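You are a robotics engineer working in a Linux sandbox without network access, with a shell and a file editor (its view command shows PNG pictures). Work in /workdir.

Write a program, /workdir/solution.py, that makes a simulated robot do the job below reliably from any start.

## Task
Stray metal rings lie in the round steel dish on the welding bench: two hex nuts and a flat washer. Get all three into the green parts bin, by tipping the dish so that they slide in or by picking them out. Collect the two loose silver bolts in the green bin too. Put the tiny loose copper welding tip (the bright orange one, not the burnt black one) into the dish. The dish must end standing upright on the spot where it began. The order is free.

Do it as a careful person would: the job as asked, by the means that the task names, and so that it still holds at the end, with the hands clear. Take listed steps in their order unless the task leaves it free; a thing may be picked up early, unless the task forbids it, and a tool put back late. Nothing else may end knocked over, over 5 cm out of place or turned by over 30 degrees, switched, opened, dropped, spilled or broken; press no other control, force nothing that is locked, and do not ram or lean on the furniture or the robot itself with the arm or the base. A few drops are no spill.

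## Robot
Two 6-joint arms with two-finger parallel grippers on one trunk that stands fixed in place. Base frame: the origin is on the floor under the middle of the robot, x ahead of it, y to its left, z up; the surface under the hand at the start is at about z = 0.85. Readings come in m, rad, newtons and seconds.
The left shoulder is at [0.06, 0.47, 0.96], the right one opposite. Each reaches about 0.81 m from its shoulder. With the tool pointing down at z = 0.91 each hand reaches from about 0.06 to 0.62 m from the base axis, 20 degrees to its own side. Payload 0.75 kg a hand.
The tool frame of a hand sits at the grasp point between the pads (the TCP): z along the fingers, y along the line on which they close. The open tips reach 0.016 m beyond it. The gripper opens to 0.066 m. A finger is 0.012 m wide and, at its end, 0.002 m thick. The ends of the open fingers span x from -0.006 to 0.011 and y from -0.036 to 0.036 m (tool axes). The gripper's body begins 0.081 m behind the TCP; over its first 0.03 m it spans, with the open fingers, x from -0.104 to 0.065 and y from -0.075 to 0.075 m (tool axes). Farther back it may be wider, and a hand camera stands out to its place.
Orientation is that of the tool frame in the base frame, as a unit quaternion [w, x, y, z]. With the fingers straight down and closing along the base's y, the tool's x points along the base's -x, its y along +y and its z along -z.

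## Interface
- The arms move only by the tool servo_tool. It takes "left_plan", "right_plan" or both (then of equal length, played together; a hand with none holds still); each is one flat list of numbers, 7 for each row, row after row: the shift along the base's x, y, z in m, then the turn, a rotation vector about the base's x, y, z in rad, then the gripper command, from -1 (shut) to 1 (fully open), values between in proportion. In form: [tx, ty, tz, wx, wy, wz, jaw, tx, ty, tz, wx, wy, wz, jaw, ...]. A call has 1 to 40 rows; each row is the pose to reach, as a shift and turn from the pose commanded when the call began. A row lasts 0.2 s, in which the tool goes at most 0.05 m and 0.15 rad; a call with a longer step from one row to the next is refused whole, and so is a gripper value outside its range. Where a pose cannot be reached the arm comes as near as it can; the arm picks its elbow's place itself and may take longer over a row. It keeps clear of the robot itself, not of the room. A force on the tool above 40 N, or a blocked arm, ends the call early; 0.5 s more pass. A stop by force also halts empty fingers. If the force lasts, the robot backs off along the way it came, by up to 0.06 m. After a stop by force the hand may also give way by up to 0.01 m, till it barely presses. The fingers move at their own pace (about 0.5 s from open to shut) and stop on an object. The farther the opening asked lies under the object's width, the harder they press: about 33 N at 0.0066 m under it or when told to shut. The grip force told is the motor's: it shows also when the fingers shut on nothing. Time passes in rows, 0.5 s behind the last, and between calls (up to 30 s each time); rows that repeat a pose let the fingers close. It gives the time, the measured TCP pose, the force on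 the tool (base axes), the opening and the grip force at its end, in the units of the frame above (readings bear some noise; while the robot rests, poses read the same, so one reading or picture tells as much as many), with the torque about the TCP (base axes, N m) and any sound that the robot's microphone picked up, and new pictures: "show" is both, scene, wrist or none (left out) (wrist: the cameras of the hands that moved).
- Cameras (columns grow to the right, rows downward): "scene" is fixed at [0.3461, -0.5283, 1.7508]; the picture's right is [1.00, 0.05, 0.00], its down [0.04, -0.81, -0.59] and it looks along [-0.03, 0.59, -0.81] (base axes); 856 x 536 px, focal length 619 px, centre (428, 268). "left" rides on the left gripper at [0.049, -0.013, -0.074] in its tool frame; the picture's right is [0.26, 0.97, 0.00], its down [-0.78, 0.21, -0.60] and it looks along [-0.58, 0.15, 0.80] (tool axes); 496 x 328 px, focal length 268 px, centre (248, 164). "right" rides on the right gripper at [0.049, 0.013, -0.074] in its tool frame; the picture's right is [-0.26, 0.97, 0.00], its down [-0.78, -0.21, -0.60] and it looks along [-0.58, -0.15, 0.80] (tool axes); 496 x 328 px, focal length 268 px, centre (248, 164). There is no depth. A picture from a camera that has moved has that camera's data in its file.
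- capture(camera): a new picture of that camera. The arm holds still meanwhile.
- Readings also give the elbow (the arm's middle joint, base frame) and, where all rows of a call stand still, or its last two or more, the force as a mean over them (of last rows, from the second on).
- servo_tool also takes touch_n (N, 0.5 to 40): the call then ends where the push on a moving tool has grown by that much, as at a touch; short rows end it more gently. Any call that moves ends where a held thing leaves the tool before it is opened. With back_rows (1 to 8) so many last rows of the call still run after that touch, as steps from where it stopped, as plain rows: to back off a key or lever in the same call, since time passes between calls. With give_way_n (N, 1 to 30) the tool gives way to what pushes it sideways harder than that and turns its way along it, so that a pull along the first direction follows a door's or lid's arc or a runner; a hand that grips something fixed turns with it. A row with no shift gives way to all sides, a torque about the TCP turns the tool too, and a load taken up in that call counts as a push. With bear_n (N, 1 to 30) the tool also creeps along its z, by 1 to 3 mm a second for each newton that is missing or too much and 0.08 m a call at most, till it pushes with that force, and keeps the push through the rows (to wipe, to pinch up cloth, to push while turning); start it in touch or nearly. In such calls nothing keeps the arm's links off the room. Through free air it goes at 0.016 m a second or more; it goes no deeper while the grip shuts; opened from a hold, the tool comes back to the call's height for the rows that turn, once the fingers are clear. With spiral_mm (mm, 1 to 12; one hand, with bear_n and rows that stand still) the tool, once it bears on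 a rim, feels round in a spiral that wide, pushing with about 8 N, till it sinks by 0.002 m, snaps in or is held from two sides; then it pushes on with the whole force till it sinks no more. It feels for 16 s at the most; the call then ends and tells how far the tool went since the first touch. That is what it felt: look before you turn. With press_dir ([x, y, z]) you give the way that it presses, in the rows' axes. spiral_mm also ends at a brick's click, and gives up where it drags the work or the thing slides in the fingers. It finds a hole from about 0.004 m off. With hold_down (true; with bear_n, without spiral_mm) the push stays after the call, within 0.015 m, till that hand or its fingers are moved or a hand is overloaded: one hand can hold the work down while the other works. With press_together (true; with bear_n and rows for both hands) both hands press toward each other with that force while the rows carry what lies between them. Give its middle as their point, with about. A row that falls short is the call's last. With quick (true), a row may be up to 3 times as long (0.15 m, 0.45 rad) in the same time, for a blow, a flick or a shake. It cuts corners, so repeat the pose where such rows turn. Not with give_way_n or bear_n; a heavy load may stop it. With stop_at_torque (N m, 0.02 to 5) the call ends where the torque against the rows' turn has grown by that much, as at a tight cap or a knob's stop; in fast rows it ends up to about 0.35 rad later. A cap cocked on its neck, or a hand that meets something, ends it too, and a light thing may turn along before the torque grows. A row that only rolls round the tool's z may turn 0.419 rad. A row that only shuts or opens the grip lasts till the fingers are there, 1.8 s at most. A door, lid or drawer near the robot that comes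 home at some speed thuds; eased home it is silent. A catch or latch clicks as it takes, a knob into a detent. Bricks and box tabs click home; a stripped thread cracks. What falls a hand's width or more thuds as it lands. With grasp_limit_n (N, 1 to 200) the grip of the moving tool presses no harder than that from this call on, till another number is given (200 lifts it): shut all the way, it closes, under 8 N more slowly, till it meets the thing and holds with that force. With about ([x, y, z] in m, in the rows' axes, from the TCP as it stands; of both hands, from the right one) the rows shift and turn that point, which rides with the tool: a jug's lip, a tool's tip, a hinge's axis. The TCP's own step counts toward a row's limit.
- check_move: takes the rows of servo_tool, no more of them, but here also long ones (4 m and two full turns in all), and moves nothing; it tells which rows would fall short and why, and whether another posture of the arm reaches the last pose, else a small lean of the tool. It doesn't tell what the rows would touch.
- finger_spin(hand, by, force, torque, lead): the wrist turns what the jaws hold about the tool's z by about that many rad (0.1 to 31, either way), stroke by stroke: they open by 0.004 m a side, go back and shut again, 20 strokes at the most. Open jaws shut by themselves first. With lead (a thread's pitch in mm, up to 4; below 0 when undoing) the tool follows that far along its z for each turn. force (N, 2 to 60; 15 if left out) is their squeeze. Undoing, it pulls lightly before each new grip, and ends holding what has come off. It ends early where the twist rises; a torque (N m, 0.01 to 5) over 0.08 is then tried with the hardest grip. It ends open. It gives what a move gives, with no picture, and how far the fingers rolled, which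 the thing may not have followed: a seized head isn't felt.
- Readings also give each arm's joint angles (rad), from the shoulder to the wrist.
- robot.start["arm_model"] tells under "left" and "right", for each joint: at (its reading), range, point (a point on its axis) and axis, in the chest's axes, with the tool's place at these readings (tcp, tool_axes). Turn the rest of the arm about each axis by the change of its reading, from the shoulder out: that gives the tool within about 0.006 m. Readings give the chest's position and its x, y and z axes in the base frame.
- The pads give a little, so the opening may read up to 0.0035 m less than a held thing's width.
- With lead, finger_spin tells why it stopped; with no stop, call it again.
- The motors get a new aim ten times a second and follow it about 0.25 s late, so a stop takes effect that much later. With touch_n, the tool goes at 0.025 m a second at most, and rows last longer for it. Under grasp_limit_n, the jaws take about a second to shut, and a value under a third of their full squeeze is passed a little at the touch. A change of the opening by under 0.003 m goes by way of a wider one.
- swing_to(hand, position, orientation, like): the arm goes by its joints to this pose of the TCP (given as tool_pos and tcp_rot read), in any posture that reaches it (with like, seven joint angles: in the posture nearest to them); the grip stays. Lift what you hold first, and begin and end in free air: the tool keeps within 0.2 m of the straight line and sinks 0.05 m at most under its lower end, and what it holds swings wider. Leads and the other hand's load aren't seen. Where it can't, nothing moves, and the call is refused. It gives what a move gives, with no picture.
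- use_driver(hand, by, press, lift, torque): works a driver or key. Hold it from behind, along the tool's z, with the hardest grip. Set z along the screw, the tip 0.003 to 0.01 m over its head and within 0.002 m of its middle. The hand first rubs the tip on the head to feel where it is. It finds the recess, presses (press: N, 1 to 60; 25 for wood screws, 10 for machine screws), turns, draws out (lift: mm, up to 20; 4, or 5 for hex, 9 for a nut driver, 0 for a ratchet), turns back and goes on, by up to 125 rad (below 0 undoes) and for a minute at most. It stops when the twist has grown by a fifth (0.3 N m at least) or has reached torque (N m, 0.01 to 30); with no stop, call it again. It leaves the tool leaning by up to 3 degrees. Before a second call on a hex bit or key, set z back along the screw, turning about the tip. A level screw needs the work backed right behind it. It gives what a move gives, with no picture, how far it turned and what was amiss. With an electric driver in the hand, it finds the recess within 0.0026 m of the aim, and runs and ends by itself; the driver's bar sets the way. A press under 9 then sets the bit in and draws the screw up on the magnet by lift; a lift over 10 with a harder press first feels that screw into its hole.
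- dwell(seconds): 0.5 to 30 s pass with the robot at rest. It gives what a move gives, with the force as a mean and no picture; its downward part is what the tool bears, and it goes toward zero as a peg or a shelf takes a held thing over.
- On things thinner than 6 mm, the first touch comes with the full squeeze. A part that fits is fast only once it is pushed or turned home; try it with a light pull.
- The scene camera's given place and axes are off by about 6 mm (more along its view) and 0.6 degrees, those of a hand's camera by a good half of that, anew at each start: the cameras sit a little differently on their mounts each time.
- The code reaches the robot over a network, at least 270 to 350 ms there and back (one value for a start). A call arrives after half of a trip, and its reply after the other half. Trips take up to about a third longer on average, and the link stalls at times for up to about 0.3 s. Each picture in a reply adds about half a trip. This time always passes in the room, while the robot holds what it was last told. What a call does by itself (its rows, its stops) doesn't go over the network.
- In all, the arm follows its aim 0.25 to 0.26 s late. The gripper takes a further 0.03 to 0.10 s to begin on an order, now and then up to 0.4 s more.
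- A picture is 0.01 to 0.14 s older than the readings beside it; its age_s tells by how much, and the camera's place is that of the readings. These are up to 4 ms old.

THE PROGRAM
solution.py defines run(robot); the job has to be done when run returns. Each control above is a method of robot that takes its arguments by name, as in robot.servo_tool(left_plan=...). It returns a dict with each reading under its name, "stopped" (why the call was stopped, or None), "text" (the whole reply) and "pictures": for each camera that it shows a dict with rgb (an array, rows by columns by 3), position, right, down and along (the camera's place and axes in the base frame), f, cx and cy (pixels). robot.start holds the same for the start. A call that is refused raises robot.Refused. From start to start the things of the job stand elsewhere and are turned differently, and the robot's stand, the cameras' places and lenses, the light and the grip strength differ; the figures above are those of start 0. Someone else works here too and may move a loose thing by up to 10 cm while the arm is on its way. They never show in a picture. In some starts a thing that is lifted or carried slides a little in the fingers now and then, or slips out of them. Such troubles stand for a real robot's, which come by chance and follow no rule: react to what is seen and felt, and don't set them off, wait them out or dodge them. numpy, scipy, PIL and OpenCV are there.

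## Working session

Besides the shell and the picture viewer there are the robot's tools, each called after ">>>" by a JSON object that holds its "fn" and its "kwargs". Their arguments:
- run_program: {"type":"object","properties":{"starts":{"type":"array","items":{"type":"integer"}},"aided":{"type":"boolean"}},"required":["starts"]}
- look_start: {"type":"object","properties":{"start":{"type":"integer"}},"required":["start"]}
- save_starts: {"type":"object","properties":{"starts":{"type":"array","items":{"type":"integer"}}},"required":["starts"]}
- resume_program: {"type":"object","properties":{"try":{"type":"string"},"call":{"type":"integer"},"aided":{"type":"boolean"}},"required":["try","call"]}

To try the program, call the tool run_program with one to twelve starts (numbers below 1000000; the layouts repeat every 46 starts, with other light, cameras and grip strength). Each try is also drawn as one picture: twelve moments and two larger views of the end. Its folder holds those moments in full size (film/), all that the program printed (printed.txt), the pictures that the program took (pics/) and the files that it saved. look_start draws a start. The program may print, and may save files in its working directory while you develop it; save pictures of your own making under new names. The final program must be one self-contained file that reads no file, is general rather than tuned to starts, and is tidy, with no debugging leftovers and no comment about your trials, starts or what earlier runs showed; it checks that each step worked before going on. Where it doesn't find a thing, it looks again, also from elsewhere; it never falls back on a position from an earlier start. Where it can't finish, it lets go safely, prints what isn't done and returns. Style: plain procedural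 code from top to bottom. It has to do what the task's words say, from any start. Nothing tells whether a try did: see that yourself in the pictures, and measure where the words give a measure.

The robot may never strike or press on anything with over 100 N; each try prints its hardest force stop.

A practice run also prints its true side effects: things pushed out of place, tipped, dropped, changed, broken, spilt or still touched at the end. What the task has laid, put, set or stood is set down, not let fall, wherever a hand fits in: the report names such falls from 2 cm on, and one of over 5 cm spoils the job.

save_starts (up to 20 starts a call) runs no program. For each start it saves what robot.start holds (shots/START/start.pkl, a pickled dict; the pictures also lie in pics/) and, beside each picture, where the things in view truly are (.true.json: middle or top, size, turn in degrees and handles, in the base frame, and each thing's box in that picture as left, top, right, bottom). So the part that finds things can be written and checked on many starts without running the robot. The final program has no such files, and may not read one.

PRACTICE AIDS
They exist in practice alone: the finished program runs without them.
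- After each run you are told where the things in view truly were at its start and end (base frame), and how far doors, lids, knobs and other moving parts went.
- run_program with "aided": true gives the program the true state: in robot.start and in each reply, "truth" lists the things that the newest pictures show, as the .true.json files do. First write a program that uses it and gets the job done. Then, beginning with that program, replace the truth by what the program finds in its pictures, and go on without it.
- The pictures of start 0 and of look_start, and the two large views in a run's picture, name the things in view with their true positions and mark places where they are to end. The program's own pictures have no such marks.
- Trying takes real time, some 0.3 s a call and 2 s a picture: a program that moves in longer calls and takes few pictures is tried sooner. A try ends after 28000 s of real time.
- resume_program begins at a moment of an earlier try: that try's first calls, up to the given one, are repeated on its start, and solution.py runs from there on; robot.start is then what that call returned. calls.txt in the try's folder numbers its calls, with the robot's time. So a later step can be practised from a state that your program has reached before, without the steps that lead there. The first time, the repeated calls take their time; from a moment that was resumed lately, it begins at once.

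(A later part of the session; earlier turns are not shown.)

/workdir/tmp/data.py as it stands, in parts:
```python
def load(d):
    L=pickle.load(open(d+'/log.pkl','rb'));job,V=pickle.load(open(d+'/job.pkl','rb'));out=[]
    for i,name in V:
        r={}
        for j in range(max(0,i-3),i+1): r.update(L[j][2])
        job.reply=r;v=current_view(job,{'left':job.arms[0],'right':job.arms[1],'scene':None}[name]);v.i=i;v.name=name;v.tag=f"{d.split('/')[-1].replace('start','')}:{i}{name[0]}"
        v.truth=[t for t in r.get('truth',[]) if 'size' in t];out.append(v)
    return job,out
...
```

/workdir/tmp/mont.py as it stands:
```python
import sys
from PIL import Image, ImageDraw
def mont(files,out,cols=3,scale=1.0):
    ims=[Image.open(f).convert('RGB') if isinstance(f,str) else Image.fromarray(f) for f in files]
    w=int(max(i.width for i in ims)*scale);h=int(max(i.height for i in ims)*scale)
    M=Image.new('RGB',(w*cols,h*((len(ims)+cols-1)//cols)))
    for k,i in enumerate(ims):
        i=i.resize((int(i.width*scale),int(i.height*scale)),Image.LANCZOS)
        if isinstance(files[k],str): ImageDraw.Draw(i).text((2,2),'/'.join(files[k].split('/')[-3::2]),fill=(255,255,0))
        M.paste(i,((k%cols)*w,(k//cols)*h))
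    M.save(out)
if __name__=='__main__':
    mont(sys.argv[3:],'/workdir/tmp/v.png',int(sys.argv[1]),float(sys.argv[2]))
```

View /workdir/tmp/v.png

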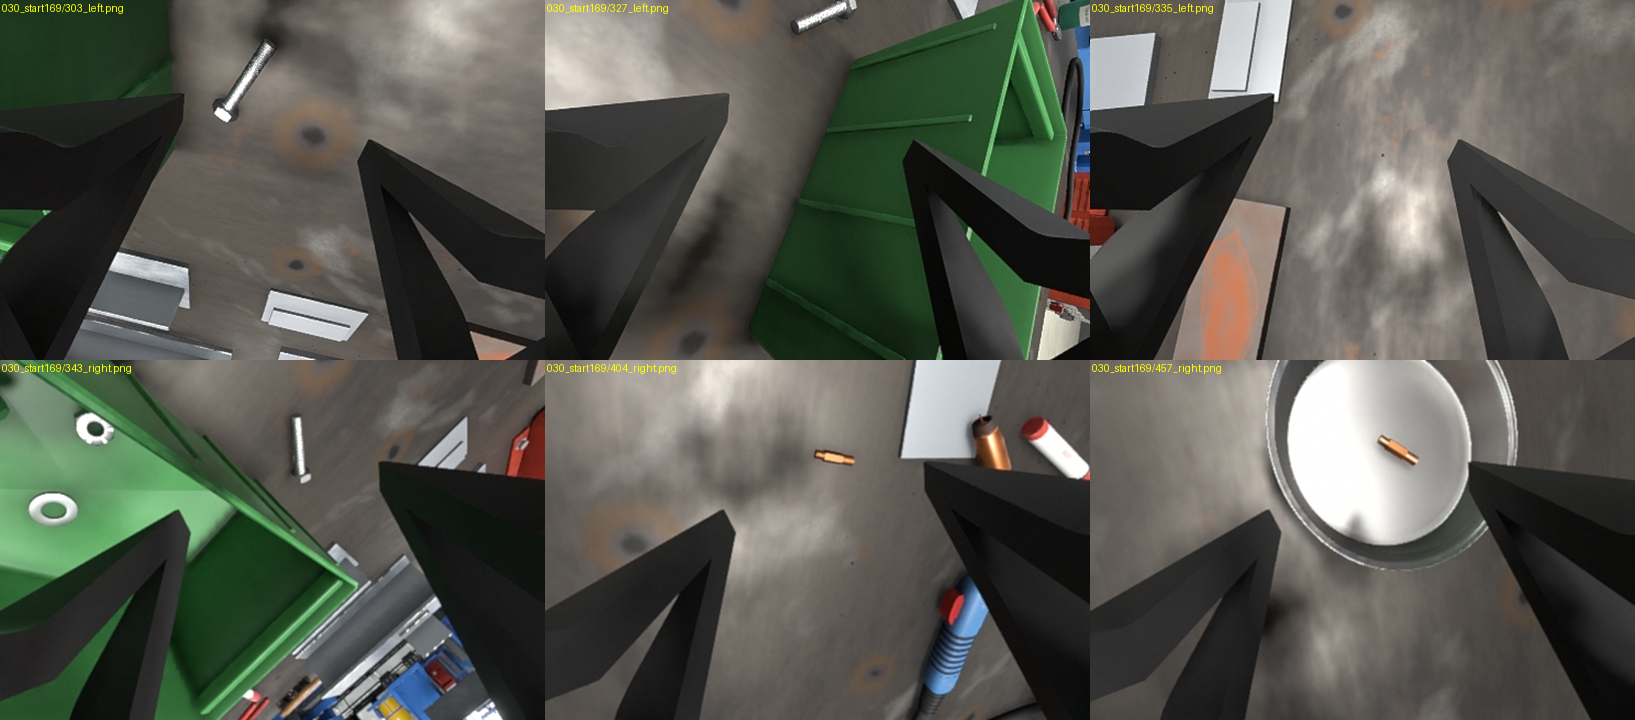

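```bash
cd /workdir && cp solution.py bak/final_b.py && md5sum solution.py && tail -3 runs/030_start169/calls.txt | cut -c1-160 && cat > tmp/peek.py <<'EOF'
import numpy as np
from scipy.spatial.transform import Rotation
def run(robot):
    seen = {}
    def log(r, tag):
        t = r.get("truth")
        print(tag, str([(x.get("name"), x.get("middle")) for x in t if any(k in x.get("name", "") for k in ("nut", "washer", "bolt", "new contact"))]))
        return t
    t = log(robot.capture(camera="scene"), "scene")
    b = [x for x in t if x["name"] == "parts bin"][0]["middle"]
    hand = "left" if b[1] > 0 else "right"
    sh = np.array([0.06, 0.47 if hand == "left" else -0.47])
    d = np.array(b[:2]) - sh
    yaw = np.arctan2(d[1], d[0])
    for dy, back in ((0, 0.03), (0.9, 0.03), (-0.9, 0.03)):
        R = Rotation.from_euler("z", yaw) * Rotation.from_euler("y", -0.5) * Rotation.from_matrix(np.diag([-1., 1, -1])) * Rotation.from_euler("z", dy)
        p = np.r_[np.array(b[:2]) - back * d / np.linalg.norm(d), 1.04]
        try:
            robot.swing_to(hand=hand, position=p.tolist(), orientation=np.roll(R.as_quat(), 1).tolist())
        except robot.Refused as e:
            print("refused", e)
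        log(robot.capture(camera=hand), hand)
EOF
cp tmp/peek.py solution.py; python - <<'EOF'
import json,glob
f=sorted(glob.glob('/workdir/shots/*/pics/*scene*.true.json'))[0]
print(str(json.load(open(f)))[:400])
EOF
```

```text
e723517c46649580d823b1f3f5d453d5  solution.py
422 912.1 s servo_tool
423 914.3 s swing_to
424 917.9 s servo_tool
{'time_s': 0.0, 'things': [{'name': 'washer', 'centre': [0.37, -0.159, 0.865], 'size': [0.024, 0.024, 0.003], 'yaw': -90.0, 'tilt': 0, 'foot_top_z': [0.864, 0.867], 'box': [439, 404, 455, 420]}, {'name': 'parts bin', 'centre': [0.474, 0.058, 0.912], 'size': [0.15, 0.235, 0.125], 'yaw': 157.0, 'tilt': 0, 'foot_top_z': [0.85, 0.975], 'handles': [[0.518, 0.164, 0.915]], 'box': [445, 191, 586, 367]}, 
```

```bash
cd /workdir && sed -i 's/"middle"/"centre"/g; s/t = r.get("truth")/t = r.get("truth"); t = t["things"] if isinstance(t, dict) else t/' tmp/peek.py && cp tmp/peek.py solution.py
```

```text
(no output)
```

>>> {"fn": "resume_program", "kwargs": {"try": "030_start169", "call": 424, "aided": true}}

```text
start 169: the program ran to its end; ended at 926 s after 7 calls; force stops 0; side effects: none; picture: runs/031_start169/film.png
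truly, at the start (base frame, m): washer middle [0.471, -0.23, 0.865], turned -90.0 degrees; parts bin middle [0.491, -0.05, 0.912], turned -90.0 degrees; nut middle [0.495, -0.27, 0.868], turned -90.0 degrees; nut middle [0.447, -0.27, 0.868], turned -90.0 degrees; bolt middle [0.504, 0.288, 0.859], turned 48.0 degrees; bolt middle [0.532, 0.074, 0.859], turned 153.0 degrees; new contact tip middle [0.709, -0.318, 0.853], turned 175.0 degrees; steel parts dish middle [0.471, -0.25, 0.871], turned -90.0 degrees; vice handle middle [0.267, 0.78, 0.928], turned to 0.0 degrees (shut 0.0, open 8640.0); vice jaw middle [0.442, 0.78, 0.912], slid to 0.0 (shut 0.0, open 0.096)
truly, at the end (base frame, m): parts bin middle [0.491, -0.05, 0.912], turned -90.0 degrees; nut middle [0.432, -0.029, 0.858], turned -147.0 degrees; nut middle [0.477, -0.01, 0.858], turned 127.0 degrees; bolt middle [0.433, -0.049, 0.867], turned -84.0 degrees; bolt middle [0.451, -0.055, 0.863], turned -87.0 degrees; new contact tip middle [0.477, -0.255, 0.867], turned 143.0 degrees; steel parts dish middle [0.473, -0.252, 0.871], turned -92.0 degrees; vice handle middle [0.267, 0.78, 0.928], turned to 0.0 degrees (shut 0.0, open 8640.0); upright web plate middle [0.82, -0.05, 0.883], turned -90.0 degrees; tee joint base plate middle [0.82, -0.05, 0.854], turned -90.0 degrees; vice jaw middle [0.442, 0.78, 0.912], slid to 0.0 (shut 0.0, open 0.096); practice plate middle [0.79, -0.25, 0.853], turned -84.0 degrees
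truly, parts that move: vice handle turns from 0 (shut) to 8640 (open) degrees: 0 at the start, 0 to 0 on the way, 0 at the end; vice jaw slides from 0 (shut) to 96 (open) mm: 0 at the start, 0 to 0 on the way, 0 at the end; torch trigger slides from 0 (shut) to 4 (open) mm: -0 at the start, -0 to -0 on the way, -0 at the end; turntable speed dial turns from 0 (shut) to 180 (open) degrees: 90 at the start, 90 to 90 on the way, 90 at the end; turntable switch turns from 0 (shut) to 90 (open) degrees: -0 at the start, -0 to -0 on the way, -0 at the end
scene [('washer', [0.487, -0.068, 0.855]), ('nut', [0.432, -0.029, 0.858]), ('nut', [0.477, -0.01, 0.858]), ('bolt', [0.433, -0.049, 0.867]), ('bolt', [0.451, -0.055, 0.863]), ('new contact tip', [0.477, -0.255, 0.867])]
right [('bolt', [0.433, -0.049, 0.867]), ('bolt', [0.451, -0.055, 0.863]), ('new contact tip', [0.477, -0.255, 0.867])]
right [('washer', [0.487, -0.068, 0.855]), ('bolt', [0.433, -0.049, 0.867]), ('bolt', [0.451, -0.055, 0.863]), ('new contact tip', [0.477, -0.255, 0.867])]
right [('nut', [0.432, -0.029, 0.858]), ('nut', [0.477, -0.01, 0.858]), ('bolt', [0.433, -0.049, 0.867]), ('bolt', [0.451, -0.055, 0.863]), ('new contact tip', [0.477, -0.255, 0.867])]
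```

```bash
cd /workdir && cp bak/final_b.py solution.py && md5sum solution.py && grep -nE "open\(|pickle|truth|imwrite|np\.load|np\.save|DEV|sleep" solution.py
```

```text
e723517c46649580d823b1f3f5d453d5  solution.py
```

>>> {"fn": "run_program", "kwargs": {"starts": [36,37,38,39,40,41,42,43,44,45], "aided": false}}

```text
start 36: the program ran to its end; ended at 692 s after 322 calls; force stops 0; side effects: none; picture: runs/032_start36/film.png
truly, at the start (base frame, m): washer middle [0.37, -0.029, 0.865], turned -90.0 degrees; parts bin middle [0.359, 0.17, 0.912], turned 113.0 degrees; nut middle [0.394, -0.069, 0.868], turned -90.0 degrees; nut middle [0.346, -0.069, 0.868], turned -90.0 degrees; bolt middle [0.249, 0.43, 0.859], turned -9.0 degrees; bolt middle [0.543, 0.398, 0.859], turned 89.0 degrees; new contact tip middle [0.537, 0.066, 0.853], turned 20.0 degrees; steel parts dish middle [0.37, -0.049, 0.871], turned -90.0 degrees
truly, at the end (base frame, m): washer middle [0.454, 0.203, 0.855], turned 62.0 degrees; parts bin middle [0.44, 0.173, 0.912], turned 113.0 degrees; nut middle [0.489, 0.143, 0.858], turned -123.0 degrees; nut middle [0.448, 0.139, 0.858], turned -97.0 degrees; bolt middle [0.507, 0.175, 0.863], turned -65.0 degrees; bolt middle [0.425, 0.186, 0.863], turned 111.0 degrees; new contact tip middle [0.378, -0.042, 0.867], turned 52.0 degrees; steel parts dish middle [0.371, -0.049, 0.871], turned -90.0 degrees; vice handle middle [0.217, 0.88, 0.928], turned to 0.0 degrees (shut 0.0, open 8640.0)
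truly, parts that move: vice handle turns from 0 (shut) to 8640 (open) degrees: 0 at the start, 0 to 0 on the way, 0 at the end; turntable speed dial turns from 0 (shut) to 180 (open) degrees: 90 at the start, 90 to 90 on the way, 90 at the end
Trying again: the bin has been moved

start 37: the program ran to its end; ended at 673 s after 326 calls; force stops 0; side effects: none; picture: runs/032_start37/film.png
truly, at the start (base frame, m): washer middle [0.449, -0.23, 0.865], turned -90.0 degrees; parts bin middle [0.368, -0.037, 0.912], turned 179.0 degrees; nut middle [0.473, -0.27, 0.868], turned -90.0 degrees; nut middle [0.425, -0.27, 0.868], turned -90.0 degrees; bolt middle [0.429, 0.248, 0.859], turned 157.0 degrees; bolt middle [0.612, 0.277, 0.859], turned -146.0 degrees; new contact tip middle [0.601, -0.189, 0.853], turned -56.0 degrees; steel parts dish middle [0.449, -0.25, 0.871], turned -90.0 degrees; vice handle middle [0.217, 0.78, 0.928], turned to 0.0 degrees (shut 0.0, open 8640.0); vice jaw middle [0.391, 0.78, 0.912], slid to 0.0 (shut 0.0, open 0.096)
truly, at the end (base frame, m): parts bin middle [0.368, -0.038, 0.912], turned 179.0 degrees; bolt middle [0.38, 0.035, 0.863], turned -2.0 degrees; new contact tip middle [0.457, -0.247, 0.867], turned 93.0 degrees; steel parts dish middle [0.456, -0.243, 0.871], turned -89.0 degrees; vice handle middle [0.217, 0.78, 0.928], turned to 0.0 degrees (shut 0.0, open 8640.0); vice jaw middle [0.391, 0.78, 0.912], slid to 0.0 (shut 0.0, open 0.096)
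truly, parts that move: vice handle turns from 0 (shut) to 8640 (open) degrees: 0 at the start, 0 to 0 on the way, 0 at the end; vice jaw slides from 0 (shut) to 96 (open) mm: 0 at the start, 0 to 0 on the way, 0 at the end; torch trigger slides from 0 (shut) to 4 (open) mm: -0 at the start, -0 to -0 on the way, -0 at the end; turntable speed dial turns from 0 (shut) to 180 (open) degrees: 90 at the start, 90 to 90 on the way, 90 at the end; turntable switch turns from 0 (shut) to 90 (open) degrees: -0 at the start, -0 to -0 on the way, -0 at the end

start 38: the program ran to its end; ended at 693 s after 322 calls; force stops 0; side effects: none; picture: runs/032_start38/film.png
truly, at the start (base frame, m): washer middle [0.37, -0.34, 0.865], turned -90.0 degrees; parts bin middle [0.373, -0.174, 0.912], turned 92.0 degrees; nut middle [0.394, -0.38, 0.868], turned -90.0 degrees; nut middle [0.346, -0.38, 0.868], turned -90.0 degrees; bolt middle [0.338, 0.042, 0.859], turned 8.0 degrees; new contact tip middle [0.572, -0.235, 0.853], turned 33.0 degrees; steel parts dish middle [0.37, -0.36, 0.871], turned -90.0 degrees; vice handle middle [0.217, 0.83, 0.928], turned to 0.0 degrees (shut 0.0, open 8640.0); vice jaw middle [0.392, 0.83, 0.912], slid to 0.0 (shut 0.0, open 0.096)
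truly, at the end (base frame, m): washer middle [0.372, -0.152, 0.855], turned 110.0 degrees; parts bin middle [0.373, -0.174, 0.912], turned 92.0 degrees; nut middle [0.372, -0.149, 0.861], turned 154.0 degrees; bolt middle [0.417, -0.147, 0.863], turned 92.0 degrees; bolt middle [0.404, -0.189, 0.863], turned 92.0 degrees; new contact tip middle [0.375, -0.365, 0.867], turned 1.0 degrees; steel parts dish middle [0.372, -0.36, 0.871], turned -91.0 degrees; vice handle middle [0.217, 0.83, 0.928], turned to 0.0 degrees (shut 0.0, open 8640.0); vice jaw middle [0.392, 0.83, 0.912], slid to 0.0 (shut 0.0, open 0.096)
truly, parts that move: vice handle turns from 0 (shut) to 8640 (open) degrees: 0 at the start, 0 to 0 on the way, 0 at the end; vice jaw slides from 0 (shut) to 96 (open) mm: 0 at the start, 0 to 0 on the way, 0 at the end; torch trigger slides from 0 (shut) to 4 (open) mm: -0 at the start, -0 to -0 on the way, -0 at the end

start 39: the program ran to its end; ended at 986 s after 441 calls; force stops 0; side effects: none; picture: runs/032_start39/film.png
truly, at the start (base frame, m): washer middle [0.527, -0.13, 0.865], turned -90.0 degrees; parts bin middle [0.554, 0.043, 0.912], turned 97.0 degrees; nut middle [0.551, -0.17, 0.868], turned -90.0 degrees; nut middle [0.503, -0.17, 0.868], turned -90.0 degrees; bolt middle [0.368, 0.271, 0.859], turned 79.0 degrees; bolt middle [0.682, 0.347, 0.859], turned -135.0 degrees; new contact tip middle [0.663, -0.246, 0.853], turned -96.0 degrees; steel parts dish middle [0.527, -0.15, 0.871], turned -90.0 degrees
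truly, at the end (base frame, m): washer middle [0.608, -0.003, 0.855], turned -43.0 degrees; parts bin middle [0.554, 0.043, 0.912], turned 97.0 degrees; nut middle [0.605, 0.012, 0.86], turned -101.0 degrees; bolt middle [0.512, 0.029, 0.863], turned -67.0 degrees; bolt middle [0.48, 0.072, 0.86], turned 38.0 degrees; new contact tip middle [0.534, -0.158, 0.867], turned -106.0 degrees; steel parts dish middle [0.53, -0.151, 0.871], turned -91.0 degrees; vice handle middle [0.217, 0.88, 0.928], turned to 0.0 degrees (shut 0.0, open 8640.0)
truly, parts that move: vice handle turns from 0 (shut) to 8640 (open) degrees: 0 at the start, 0 to 0 on the way, 0 at the end; torch trigger slides from 0 (shut) to 4 (open) mm: -0 at the start, -0 to -0 on the way, -0 at the end; turntable speed dial turns from 0 (shut) to 180 (open) degrees: 90 at the start, 90 to 90 on the way, 90 at the end; turntable switch turns from 0 (shut) to 90 (open) degrees: -0 at the start, -0 to -0 on the way, -0 at the end
Trying again: the bolt is not seen where it was

start 40: the program ran to its end; ended at 825 s after 387 calls; force stops 0; side effects: none; picture: runs/032_start40/film.png
truly, at the start (base frame, m): washer middle [0.42, -0.315, 0.865], turned -90.0 degrees; parts bin middle [0.424, -0.105, 0.912], turned -63.0 degrees; nut middle [0.444, -0.355, 0.868], turned -90.0 degrees; nut middle [0.396, -0.355, 0.868], turned -90.0 degrees; bolt middle [0.454, 0.138, 0.859], turned 35.0 degrees; bolt middle [0.461, 0.082, 0.859], turned -162.0 degrees; new contact tip middle [0.586, -0.231, 0.853], turned -23.0 degrees; steel parts dish middle [0.42, -0.335, 0.871], turned -90.0 degrees
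truly, at the end (base frame, m): parts bin middle [0.424, -0.105, 0.912], turned -63.0 degrees; bolt middle [0.42, -0.117, 0.861], turned 101.0 degrees; bolt middle [0.365, -0.11, 0.861], turned -59.0 degrees; new contact tip middle [0.427, -0.338, 0.867], turned 18.0 degrees; steel parts dish middle [0.426, -0.334, 0.871], turned -91.0 degrees
truly, parts that move: vice handle turns from 0 (shut) to 8640 (open) degrees: 0 at the start, 0 to 0 on the way, 0 at the end; torch trigger slides from 0 (shut) to 4 (open) mm: -0 at the start, -0 to -0 on the way, -0 at the end
Trying again: the nut is not seen where it was
Trying again: the bolt is not seen where it was
Trying again: the bolt is not seen where it was

start 41: the program ran to its end; ended at 949 s after 426 calls; force stops 0; side effects: none; picture: runs/032_start41/film.png
truly, at the start (base frame, m): washer middle [0.303, -0.13, 0.865], turned -90.0 degrees; parts bin middle [0.358, 0.096, 0.912], turned 124.0 degrees; nut middle [0.327, -0.17, 0.868], turned -90.0 degrees; nut middle [0.279, -0.17, 0.868], turned -90.0 degrees; bolt middle [0.306, 0.291, 0.859], turned -109.0 degrees; bolt middle [0.298, 0.365, 0.859], turned 15.0 degrees; new contact tip middle [0.53, -0.128, 0.853], turned 13.0 degrees; steel parts dish middle [0.303, -0.15, 0.871], turned -90.0 degrees
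truly, at the end (base frame, m): washer middle [0.369, 0.152, 0.855], turned -178.0 degrees; parts bin middle [0.358, 0.096, 0.912], turned 124.0 degrees; nut middle [0.375, 0.077, 0.858], turned -83.0 degrees; nut middle [0.388, 0.056, 0.858], turned -54.0 degrees; bolt middle [0.412, 0.107, 0.863], turned 128.0 degrees; bolt middle [0.345, 0.056, 0.862], turned 125.0 degrees; new contact tip middle [0.309, -0.141, 0.867], turned 147.0 degrees; steel parts dish middle [0.304, -0.146, 0.871], turned -90.0 degrees
truly, parts that move: vice jaw slides from 0 (shut) to 96 (open) mm: 0 at the start, 0 to 0 on the way, 0 at the end
Carrying was broken off: the bolt slipped out
Carrying was broken off: the bolt slipped out

start 42: the program ran to its end; ended at 877 s after 396 calls; force stops 0; side effects: none; picture: runs/032_start42/film.png
truly, at the start (base frame, m): washer middle [0.37, -0.137, 0.865], turned -90.0 degrees; parts bin middle [0.39, 0.056, 0.912], turned -82.0 degrees; nut middle [0.394, -0.177, 0.868], turned -90.0 degrees; nut middle [0.346, -0.177, 0.868], turned -90.0 degrees; bolt middle [0.351, 0.204, 0.859], turned 132.0 degrees; bolt middle [0.436, 0.263, 0.859], turned -146.0 degrees; new contact tip middle [0.517, -0.107, 0.853], turned 126.0 degrees; steel parts dish middle [0.37, -0.157, 0.871], turned -90.0 degrees
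truly, at the end (base frame, m): washer middle [0.334, 0.065, 0.855], turned 97.0 degrees; parts bin middle [0.389, 0.056, 0.912], turned -82.0 degrees; nut middle [0.337, 0.036, 0.858], turned 39.0 degrees; nut middle [0.325, 0.094, 0.858], turned 162.0 degrees; bolt middle [0.369, 0.063, 0.863], turned 98.0 degrees; bolt middle [0.398, 0.058, 0.863], turned 98.0 degrees; new contact tip middle [0.417, -0.179, 0.867], turned -100.0 degrees; steel parts dish middle [0.372, -0.157, 0.871], turned -91.0 degrees
truly, parts that move: vice jaw slides from 0 (shut) to 96 (open) mm: 0 at the start, 0 to 0 on the way, 0 at the end
Trying again: the bolt is not seen where it was
Carrying was broken off: stopped in row 5 (right hand): the held thing left the tool; the commanded pose is now the measured one

start 43: the program ran to its end; ended at 680 s after 310 calls; force stops 0; side effects: none; picture: runs/032_start43/film.png
truly, at the start (base frame, m): washer middle [0.42, -0.246, 0.865], turned -90.0 degrees; parts bin middle [0.483, -0.012, 0.912], turned -7.0 degrees; nut middle [0.444, -0.286, 0.868], turned -90.0 degrees; nut middle [0.396, -0.286, 0.868], turned -90.0 degrees; bolt middle [0.345, 0.054, 0.859], turned 52.0 degrees; bolt middle [0.575, 0.15, 0.859], turned 29.0 degrees; new contact tip middle [0.563, -0.187, 0.853], turned -51.0 degrees; steel parts dish middle [0.42, -0.266, 0.871], turned -90.0 degrees
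truly, at the end (base frame, m): washer middle [0.484, -0.071, 0.855], turned 97.0 degrees; parts bin middle [0.483, -0.012, 0.912], turned -7.0 degrees; nut middle [0.532, -0.023, 0.858], turned 121.0 degrees; nut middle [0.458, -0.067, 0.858], turned -120.0 degrees; bolt middle [0.487, -0.024, 0.859], turned -174.0 degrees; bolt middle [0.489, 0.042, 0.863], turned -27.0 degrees; new contact tip middle [0.427, -0.268, 0.867], turned -173.0 degrees; steel parts dish middle [0.423, -0.261, 0.871], turned -91.0 degrees
truly, parts that move: vice jaw slides from 0 (shut) to 96 (open) mm: 0 at the start, 0 to 0 on the way, 0 at the end

start 44: the program ran to its end; ended at 664 s after 320 calls; force stops 0; side effects: none; picture: runs/032_start44/film.png
truly, at the start (base frame, m): washer middle [0.37, -0.341, 0.865], turned -90.0 degrees; parts bin middle [0.406, -0.147, 0.912], turned -97.0 degrees; nut middle [0.394, -0.381, 0.868], turned -90.0 degrees; nut middle [0.346, -0.381, 0.868], turned -90.0 degrees; bolt middle [0.287, 0.017, 0.859], turned 70.0 degrees; bolt middle [0.5, 0.051, 0.859], turned -132.0 degrees; new contact tip middle [0.519, -0.309, 0.853], turned 97.0 degrees; steel parts dish middle [0.37, -0.361, 0.871], turned -90.0 degrees; vice handle middle [0.217, 0.83, 0.928], turned to 0.0 degrees (shut 0.0, open 8640.0); vice jaw middle [0.392, 0.83, 0.912], slid to 0.0 (shut 0.0, open 0.096)
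truly, at the end (base frame, m): washer middle [0.413, -0.13, 0.855], turned -145.0 degrees; parts bin middle [0.406, -0.147, 0.912], turned -97.0 degrees; nut middle [0.385, -0.156, 0.858], turned 27.0 degrees; nut middle [0.375, -0.123, 0.858], turned 146.0 degrees; bolt middle [0.419, -0.137, 0.864], turned 81.0 degrees; bolt middle [0.363, -0.107, 0.863], turned -102.0 degrees; new contact tip middle [0.378, -0.357, 0.867], turned 29.0 degrees; steel parts dish middle [0.374, -0.355, 0.871], turned -89.0 degrees; vice handle middle [0.217, 0.83, 0.928], turned to 0.0 degrees (shut 0.0, open 8640.0); vice jaw middle [0.392, 0.83, 0.912], slid to 0.0 (shut 0.0, open 0.096)
truly, parts that move: vice handle turns from 0 (shut) to 8640 (open) degrees: 0 at the start, 0 to 0 on the way, 0 at the end; vice jaw slides from 0 (shut) to 96 (open) mm: 0 at the start, 0 to 0 on the way, 0 at the end; torch trigger slides from 0 (shut) to 4 (open) mm: -0 at the start, -0 to -0 on the way, -0 at the end

start 45: the program ran to its end; ended at 827 s after 366 calls; force stops 0; side effects: none; picture: runs/032_start45/film.png
truly, at the start (base frame, m): washer middle [0.37, -0.293, 0.865], turned -90.0 degrees; parts bin middle [0.461, -0.047, 0.912], turned -100.0 degrees; nut middle [0.394, -0.333, 0.868], turned -90.0 degrees; nut middle [0.346, -0.333, 0.868], turned -90.0 degrees; bolt middle [0.25, 0.207, 0.859], turned -96.0 degrees; bolt middle [0.365, 0.125, 0.859], turned -116.0 degrees; new contact tip middle [0.62, -0.351, 0.853], turned -44.0 degrees; steel parts dish middle [0.37, -0.313, 0.871], turned -90.0 degrees; vice handle middle [0.217, 0.63, 0.928], turned to 0.0 degrees (shut 0.0, open 8640.0); vice jaw middle [0.392, 0.63, 0.912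], slid to 0.0 (shut 0.0, open 0.096)
truly, at the end (base frame, m): parts bin middle [0.461, -0.047, 0.912], turned -100.0 degrees; bolt middle [0.394, -0.018, 0.863], turned -123.0 degrees; steel parts dish middle [0.373, -0.313, 0.871], turned -91.0 degrees; vice handle middle [0.217, 0.63, 0.928], turned to 0.0 degrees (shut 0.0, open 8640.0); vice jaw middle [0.392, 0.63, 0.912], slid to 0.0 (shut 0.0, open 0.096)
truly, parts that move: vice handle turns from 0 (shut) to 8640 (open) degrees: 0 at the start, 0 to 0 on the way, 0 at the end; vice jaw slides from 0 (shut) to 96 (open) mm: 0 at the start, 0 to 0 on the way, 0 at the end; turntable speed dial turns from 0 (shut) to 180 (open) degrees: 90 at the start, 90 to 90 on the way, 90 at the end; turntable switch turns from 0 (shut) to 90 (open) degrees: -0 at the start, -0 to -0 on the way, -0 at the end; torch trigger slides from 0 (shut) to 4 (open) mm: -0 at the start, -0 to -0 on the way, -0 at the end
Carrying was broken off: stopped in row 3 (right hand): the held thing left the tool; the commanded pose is now the measured one
```

```bash
cd /workdir; f=""; for r in 37 38 39 40 45; do f="$f $(ls runs/032_start$r/pics/*.png | grep -v scene | tail -2 | tr '\n' ' ')"; done; echo $f; python tmp/mont.py 4 1 $f
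```

```text
runs/032_start37/pics/348_right.png runs/032_start37/pics/356_right.png runs/032_start38/pics/345_right.png runs/032_start38/pics/353_right.png runs/032_start39/pics/463_left.png runs/032_start39/pics/472_right.png runs/032_start40/pics/413_right.png runs/032_start40/pics/421_right.png runs/032_start45/pics/395_right.png runs/032_start45/pics/403_right.png
```

View /workdir/tmp/v.png

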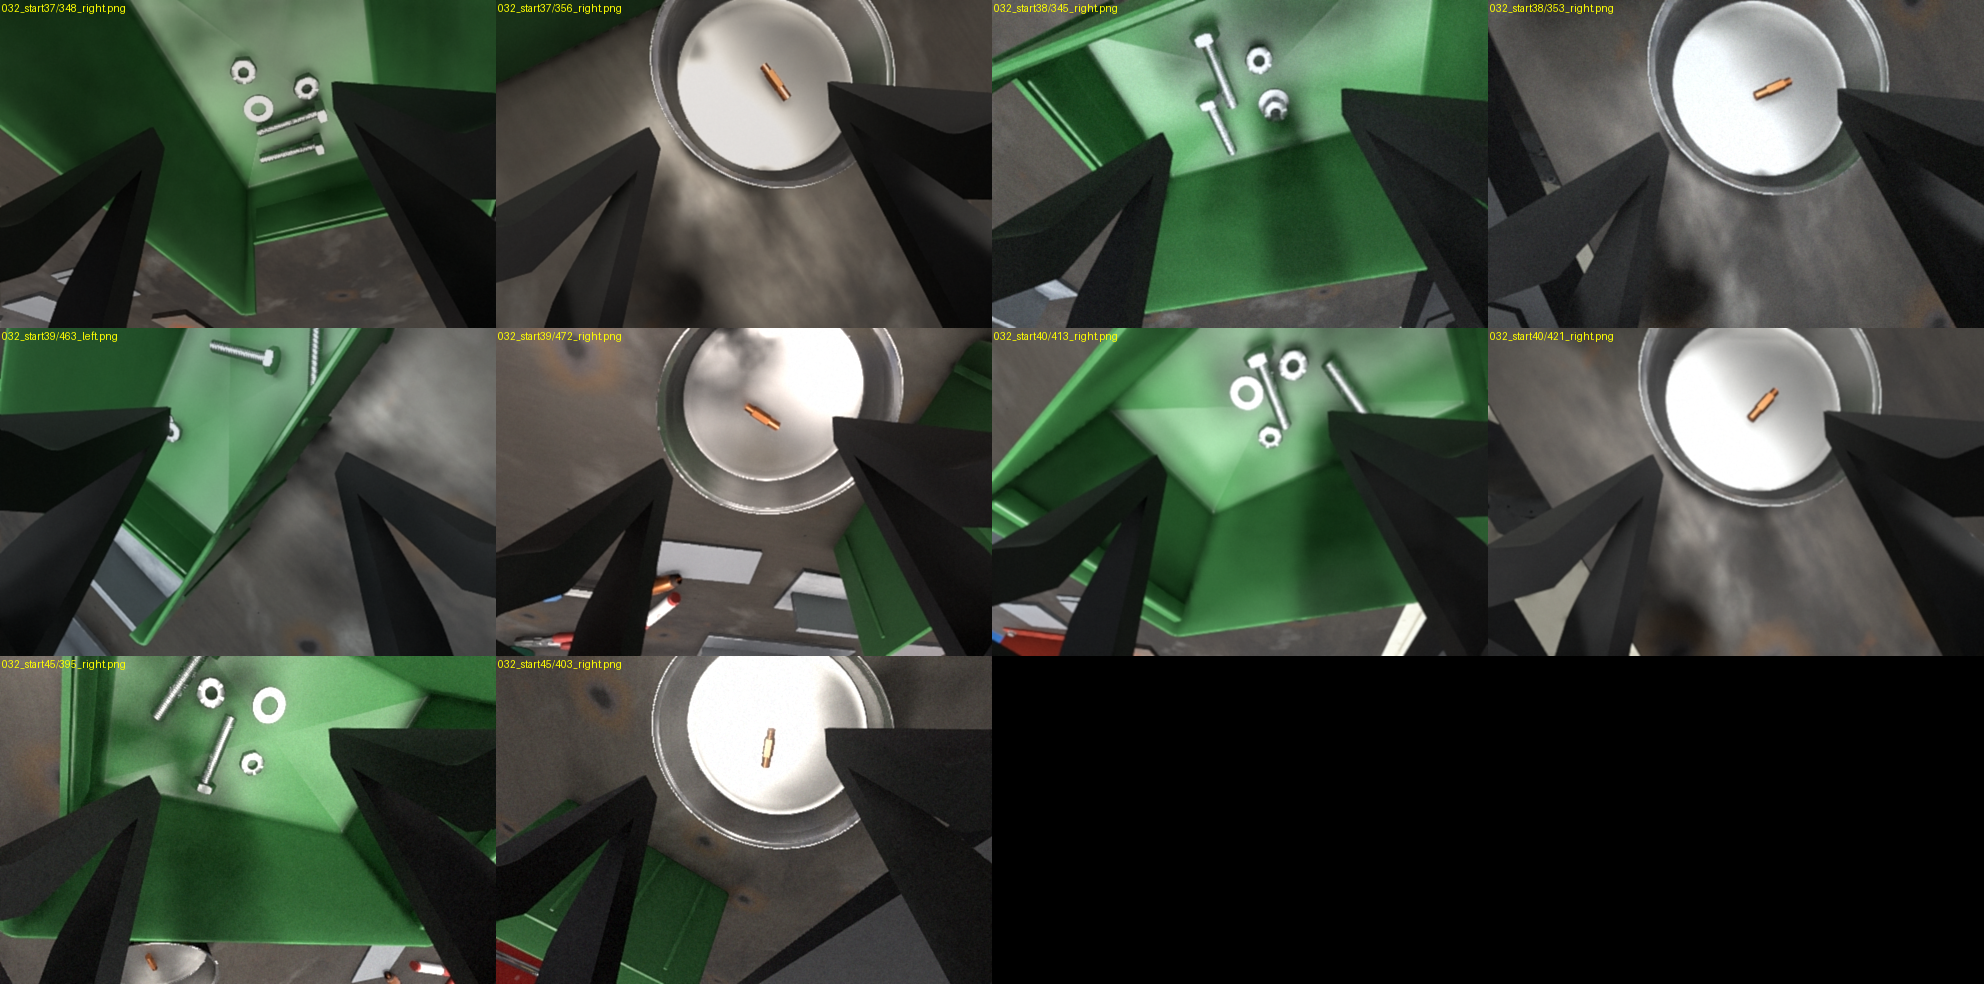

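View /workdir/runs/032_start36/film.png

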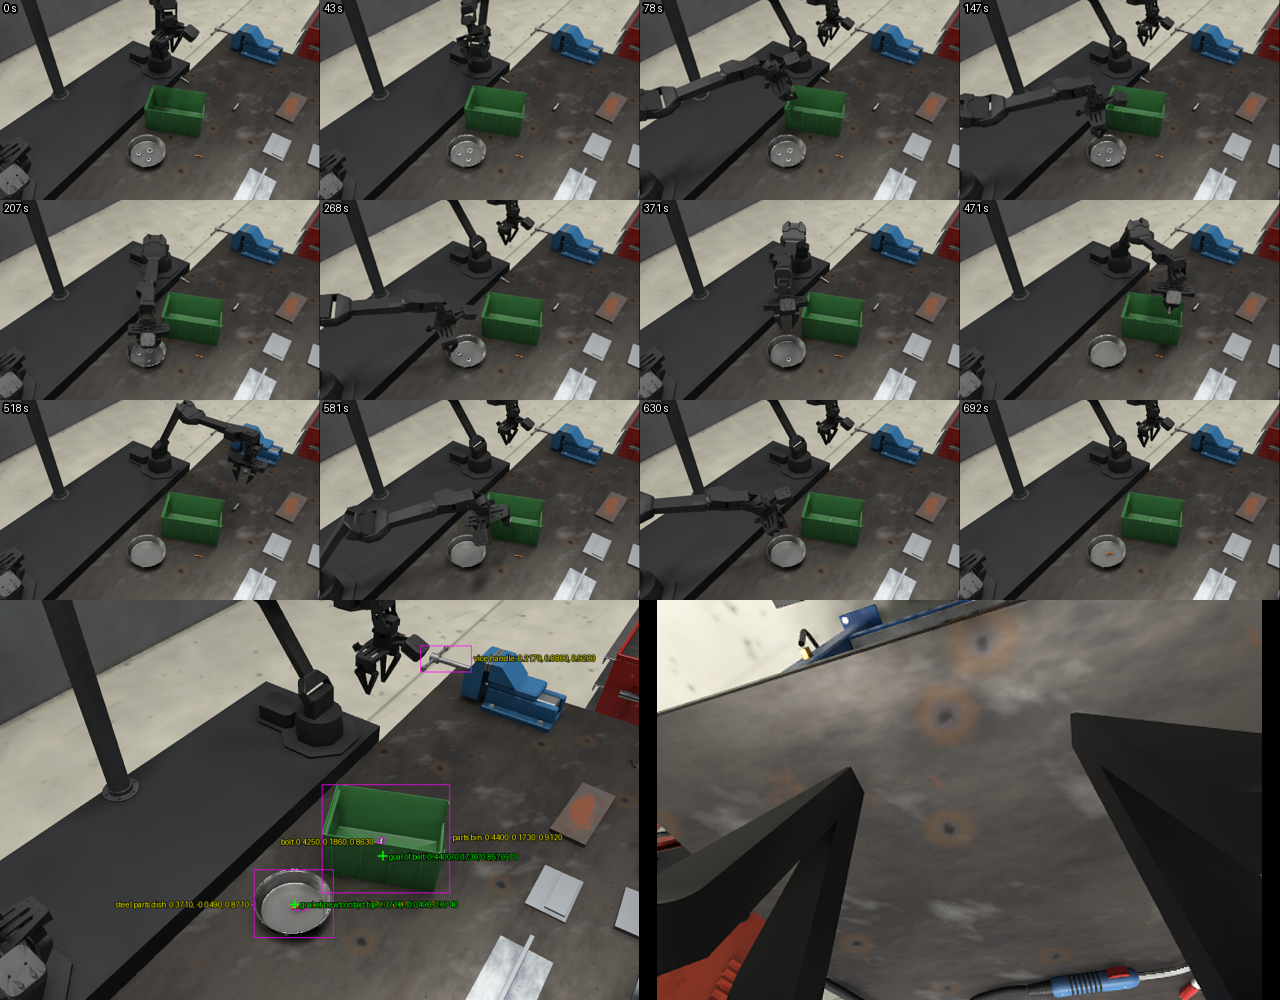

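```bash
cd /workdir && for r in 36 39 42 45; do echo == $r; python - <<EOF
import glob,json,os
out=[]
for f in sorted(glob.glob('runs/032_start$r/pics/*.png')):
    if $r==36 and not 70<int(os.path.basename(f)[:3])<112: continue
    if $r!=36 and 'scene' in f: continue
    j=f[:-4]+'.json'
    t=json.load(open(j)).get('time_s') if os.path.exists(j) else None
    out.append(os.path.basename(f)[:-4]+(f'@{t:.0f}' if t is not None else ''))
print(' '.join(out))
EOF
done; tail -1 runs/032_start39/calls.txt; ls runs/032_start39/pics/*scene.png | tail -2
```

```text
== 36
074_scene 077_scene 082_scene 085_left 090_scene 093_left 095_left 106_left
== 39
000_left 000_right 011_left 016_left 020_left 025_left 033_right 038_right 042_right 047_right 062_right 070_right 078_right 080_right 092_right 122_left 130_left 132_left 141_left 165_right 173_right 175_right 186_right 207_right 216_right 218_right 229_right 250_left 258_left 260_left 267_left 290_left 297_left 299_left 307_left 327_left 334_left 336_left 344_left 348_left 350_left 359_left 379_left 386_left 388_left 400_left 419_right 426_right 428_right 440_right 463_left 472_right
== 42
000_left 000_right 011_left 016_left 023_left 029_left 036_right 041_right 047_right 053_right 067_right 077_right 085_right 087_right 097_right 121_right 127_right 129_right 138_right 163_right 172_right 174_right 184_right 212_left 219_left 221_left 228_left 236_left 238_left 247_left 274_left 281_left 283_left 292_left 315_right 322_right 324_right 333_right 348_left 357_left 366_right 369_right 374_right 382_right 390_right 393_right 400_right 410_left 418_left 426_left
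== 45
000_left 000_right 012_left 017_left 023_left 028_left 033_left 040_right 046_right 052_right 058_right 069_right 073_right 077_right 079_right 090_right 113_left 121_right 131_right 141_left 150_right 155_right 161_left 169_left 175_right 184_right 192_left 200_left 206_right 210_right 212_right 221_right 243_right 247_right 249_right 259_right 278_left 281_left 283_left 292_left 318_left 325_left 327_left 336_left 355_right 358_right 360_right 371_right 395_right 403_right
441 986.0 s servo_tool
runs/032_start39/pics/460_scene.png
runs/032_start39/pics/469_scene.png
```

```bash
cd /workdir && p=runs/032_start; python tmp/mont.py 3 0.7 ${p}36/pics/074_scene.png ${p}36/pics/077_scene.png ${p}39/pics/460_scene.png ${p}42/pics/400_right.png ${p}42/pics/410_left.png ${p}42/pics/426_left.png ${p}45/pics/090_right.png ${p}45/pics/131_right.png ${p}45/pics/206_right.png; ls ${p}36/pics/*.png | sed -n 18,28p; sed -n 60,75p ${p}36/calls.txt | cut -c1-150
```

```text
runs/032_start36/pics/066_right.png
runs/032_start36/pics/074_scene.png
runs/032_start36/pics/077_scene.png
runs/032_start36/pics/082_scene.png
runs/032_start36/pics/085_left.png
runs/032_start36/pics/090_scene.png
runs/032_start36/pics/093_left.png
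runs/032_start36/pics/095_left.png
runs/032_start36/pics/106_left.png
runs/032_start36/pics/114_scene.png
runs/032_start36/pics/128_scene.png
60 168.4 s swing_to
61 173.5 s servo_tool
62 175.7 s servo_tool
63 176.1 s capture
64 177.4 s swing_to
65 179.3 s servo_tool
66 180.4 s servo_tool
67 189.4 s servo_tool
68 190.5 s swing_to
69 195.6 s servo_tool
70 196.0 s capture
71 197.4 s swing_to
72 199.5 s servo_tool
73 200.6 s servo_tool
74 203.2 s servo_tool
75 204.3 s servo_tool
```

View /workdir/tmp/v.png

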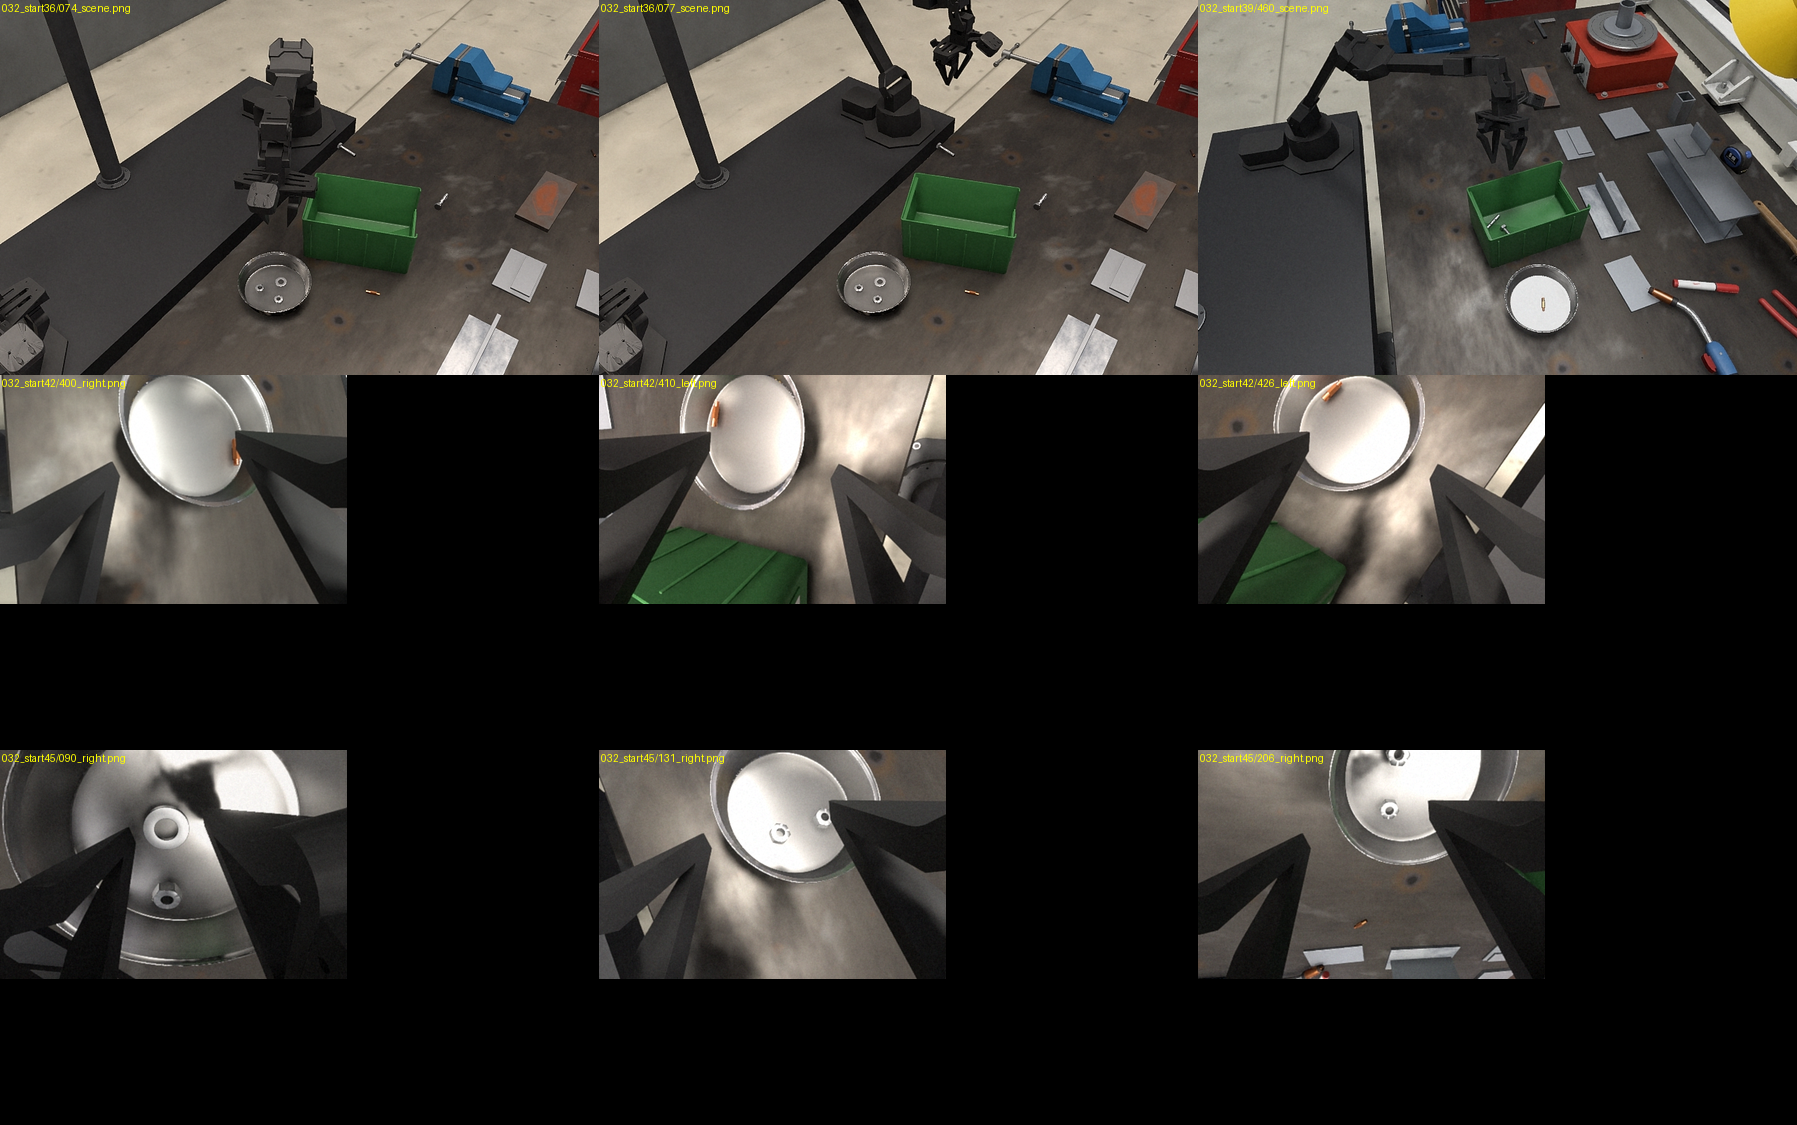

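```bash
cd /workdir && p=runs/032_start; python tmp/mont.py 3 1 ${p}45/pics/113_left.png ${p}45/pics/192_left.png ${p}45/pics/200_left.png ${p}42/pics/333_right.png ${p}42/pics/348_left.png ${p}42/pics/357_left.png; cp tmp/peek.py solution.py
```

```text
(no output)
```

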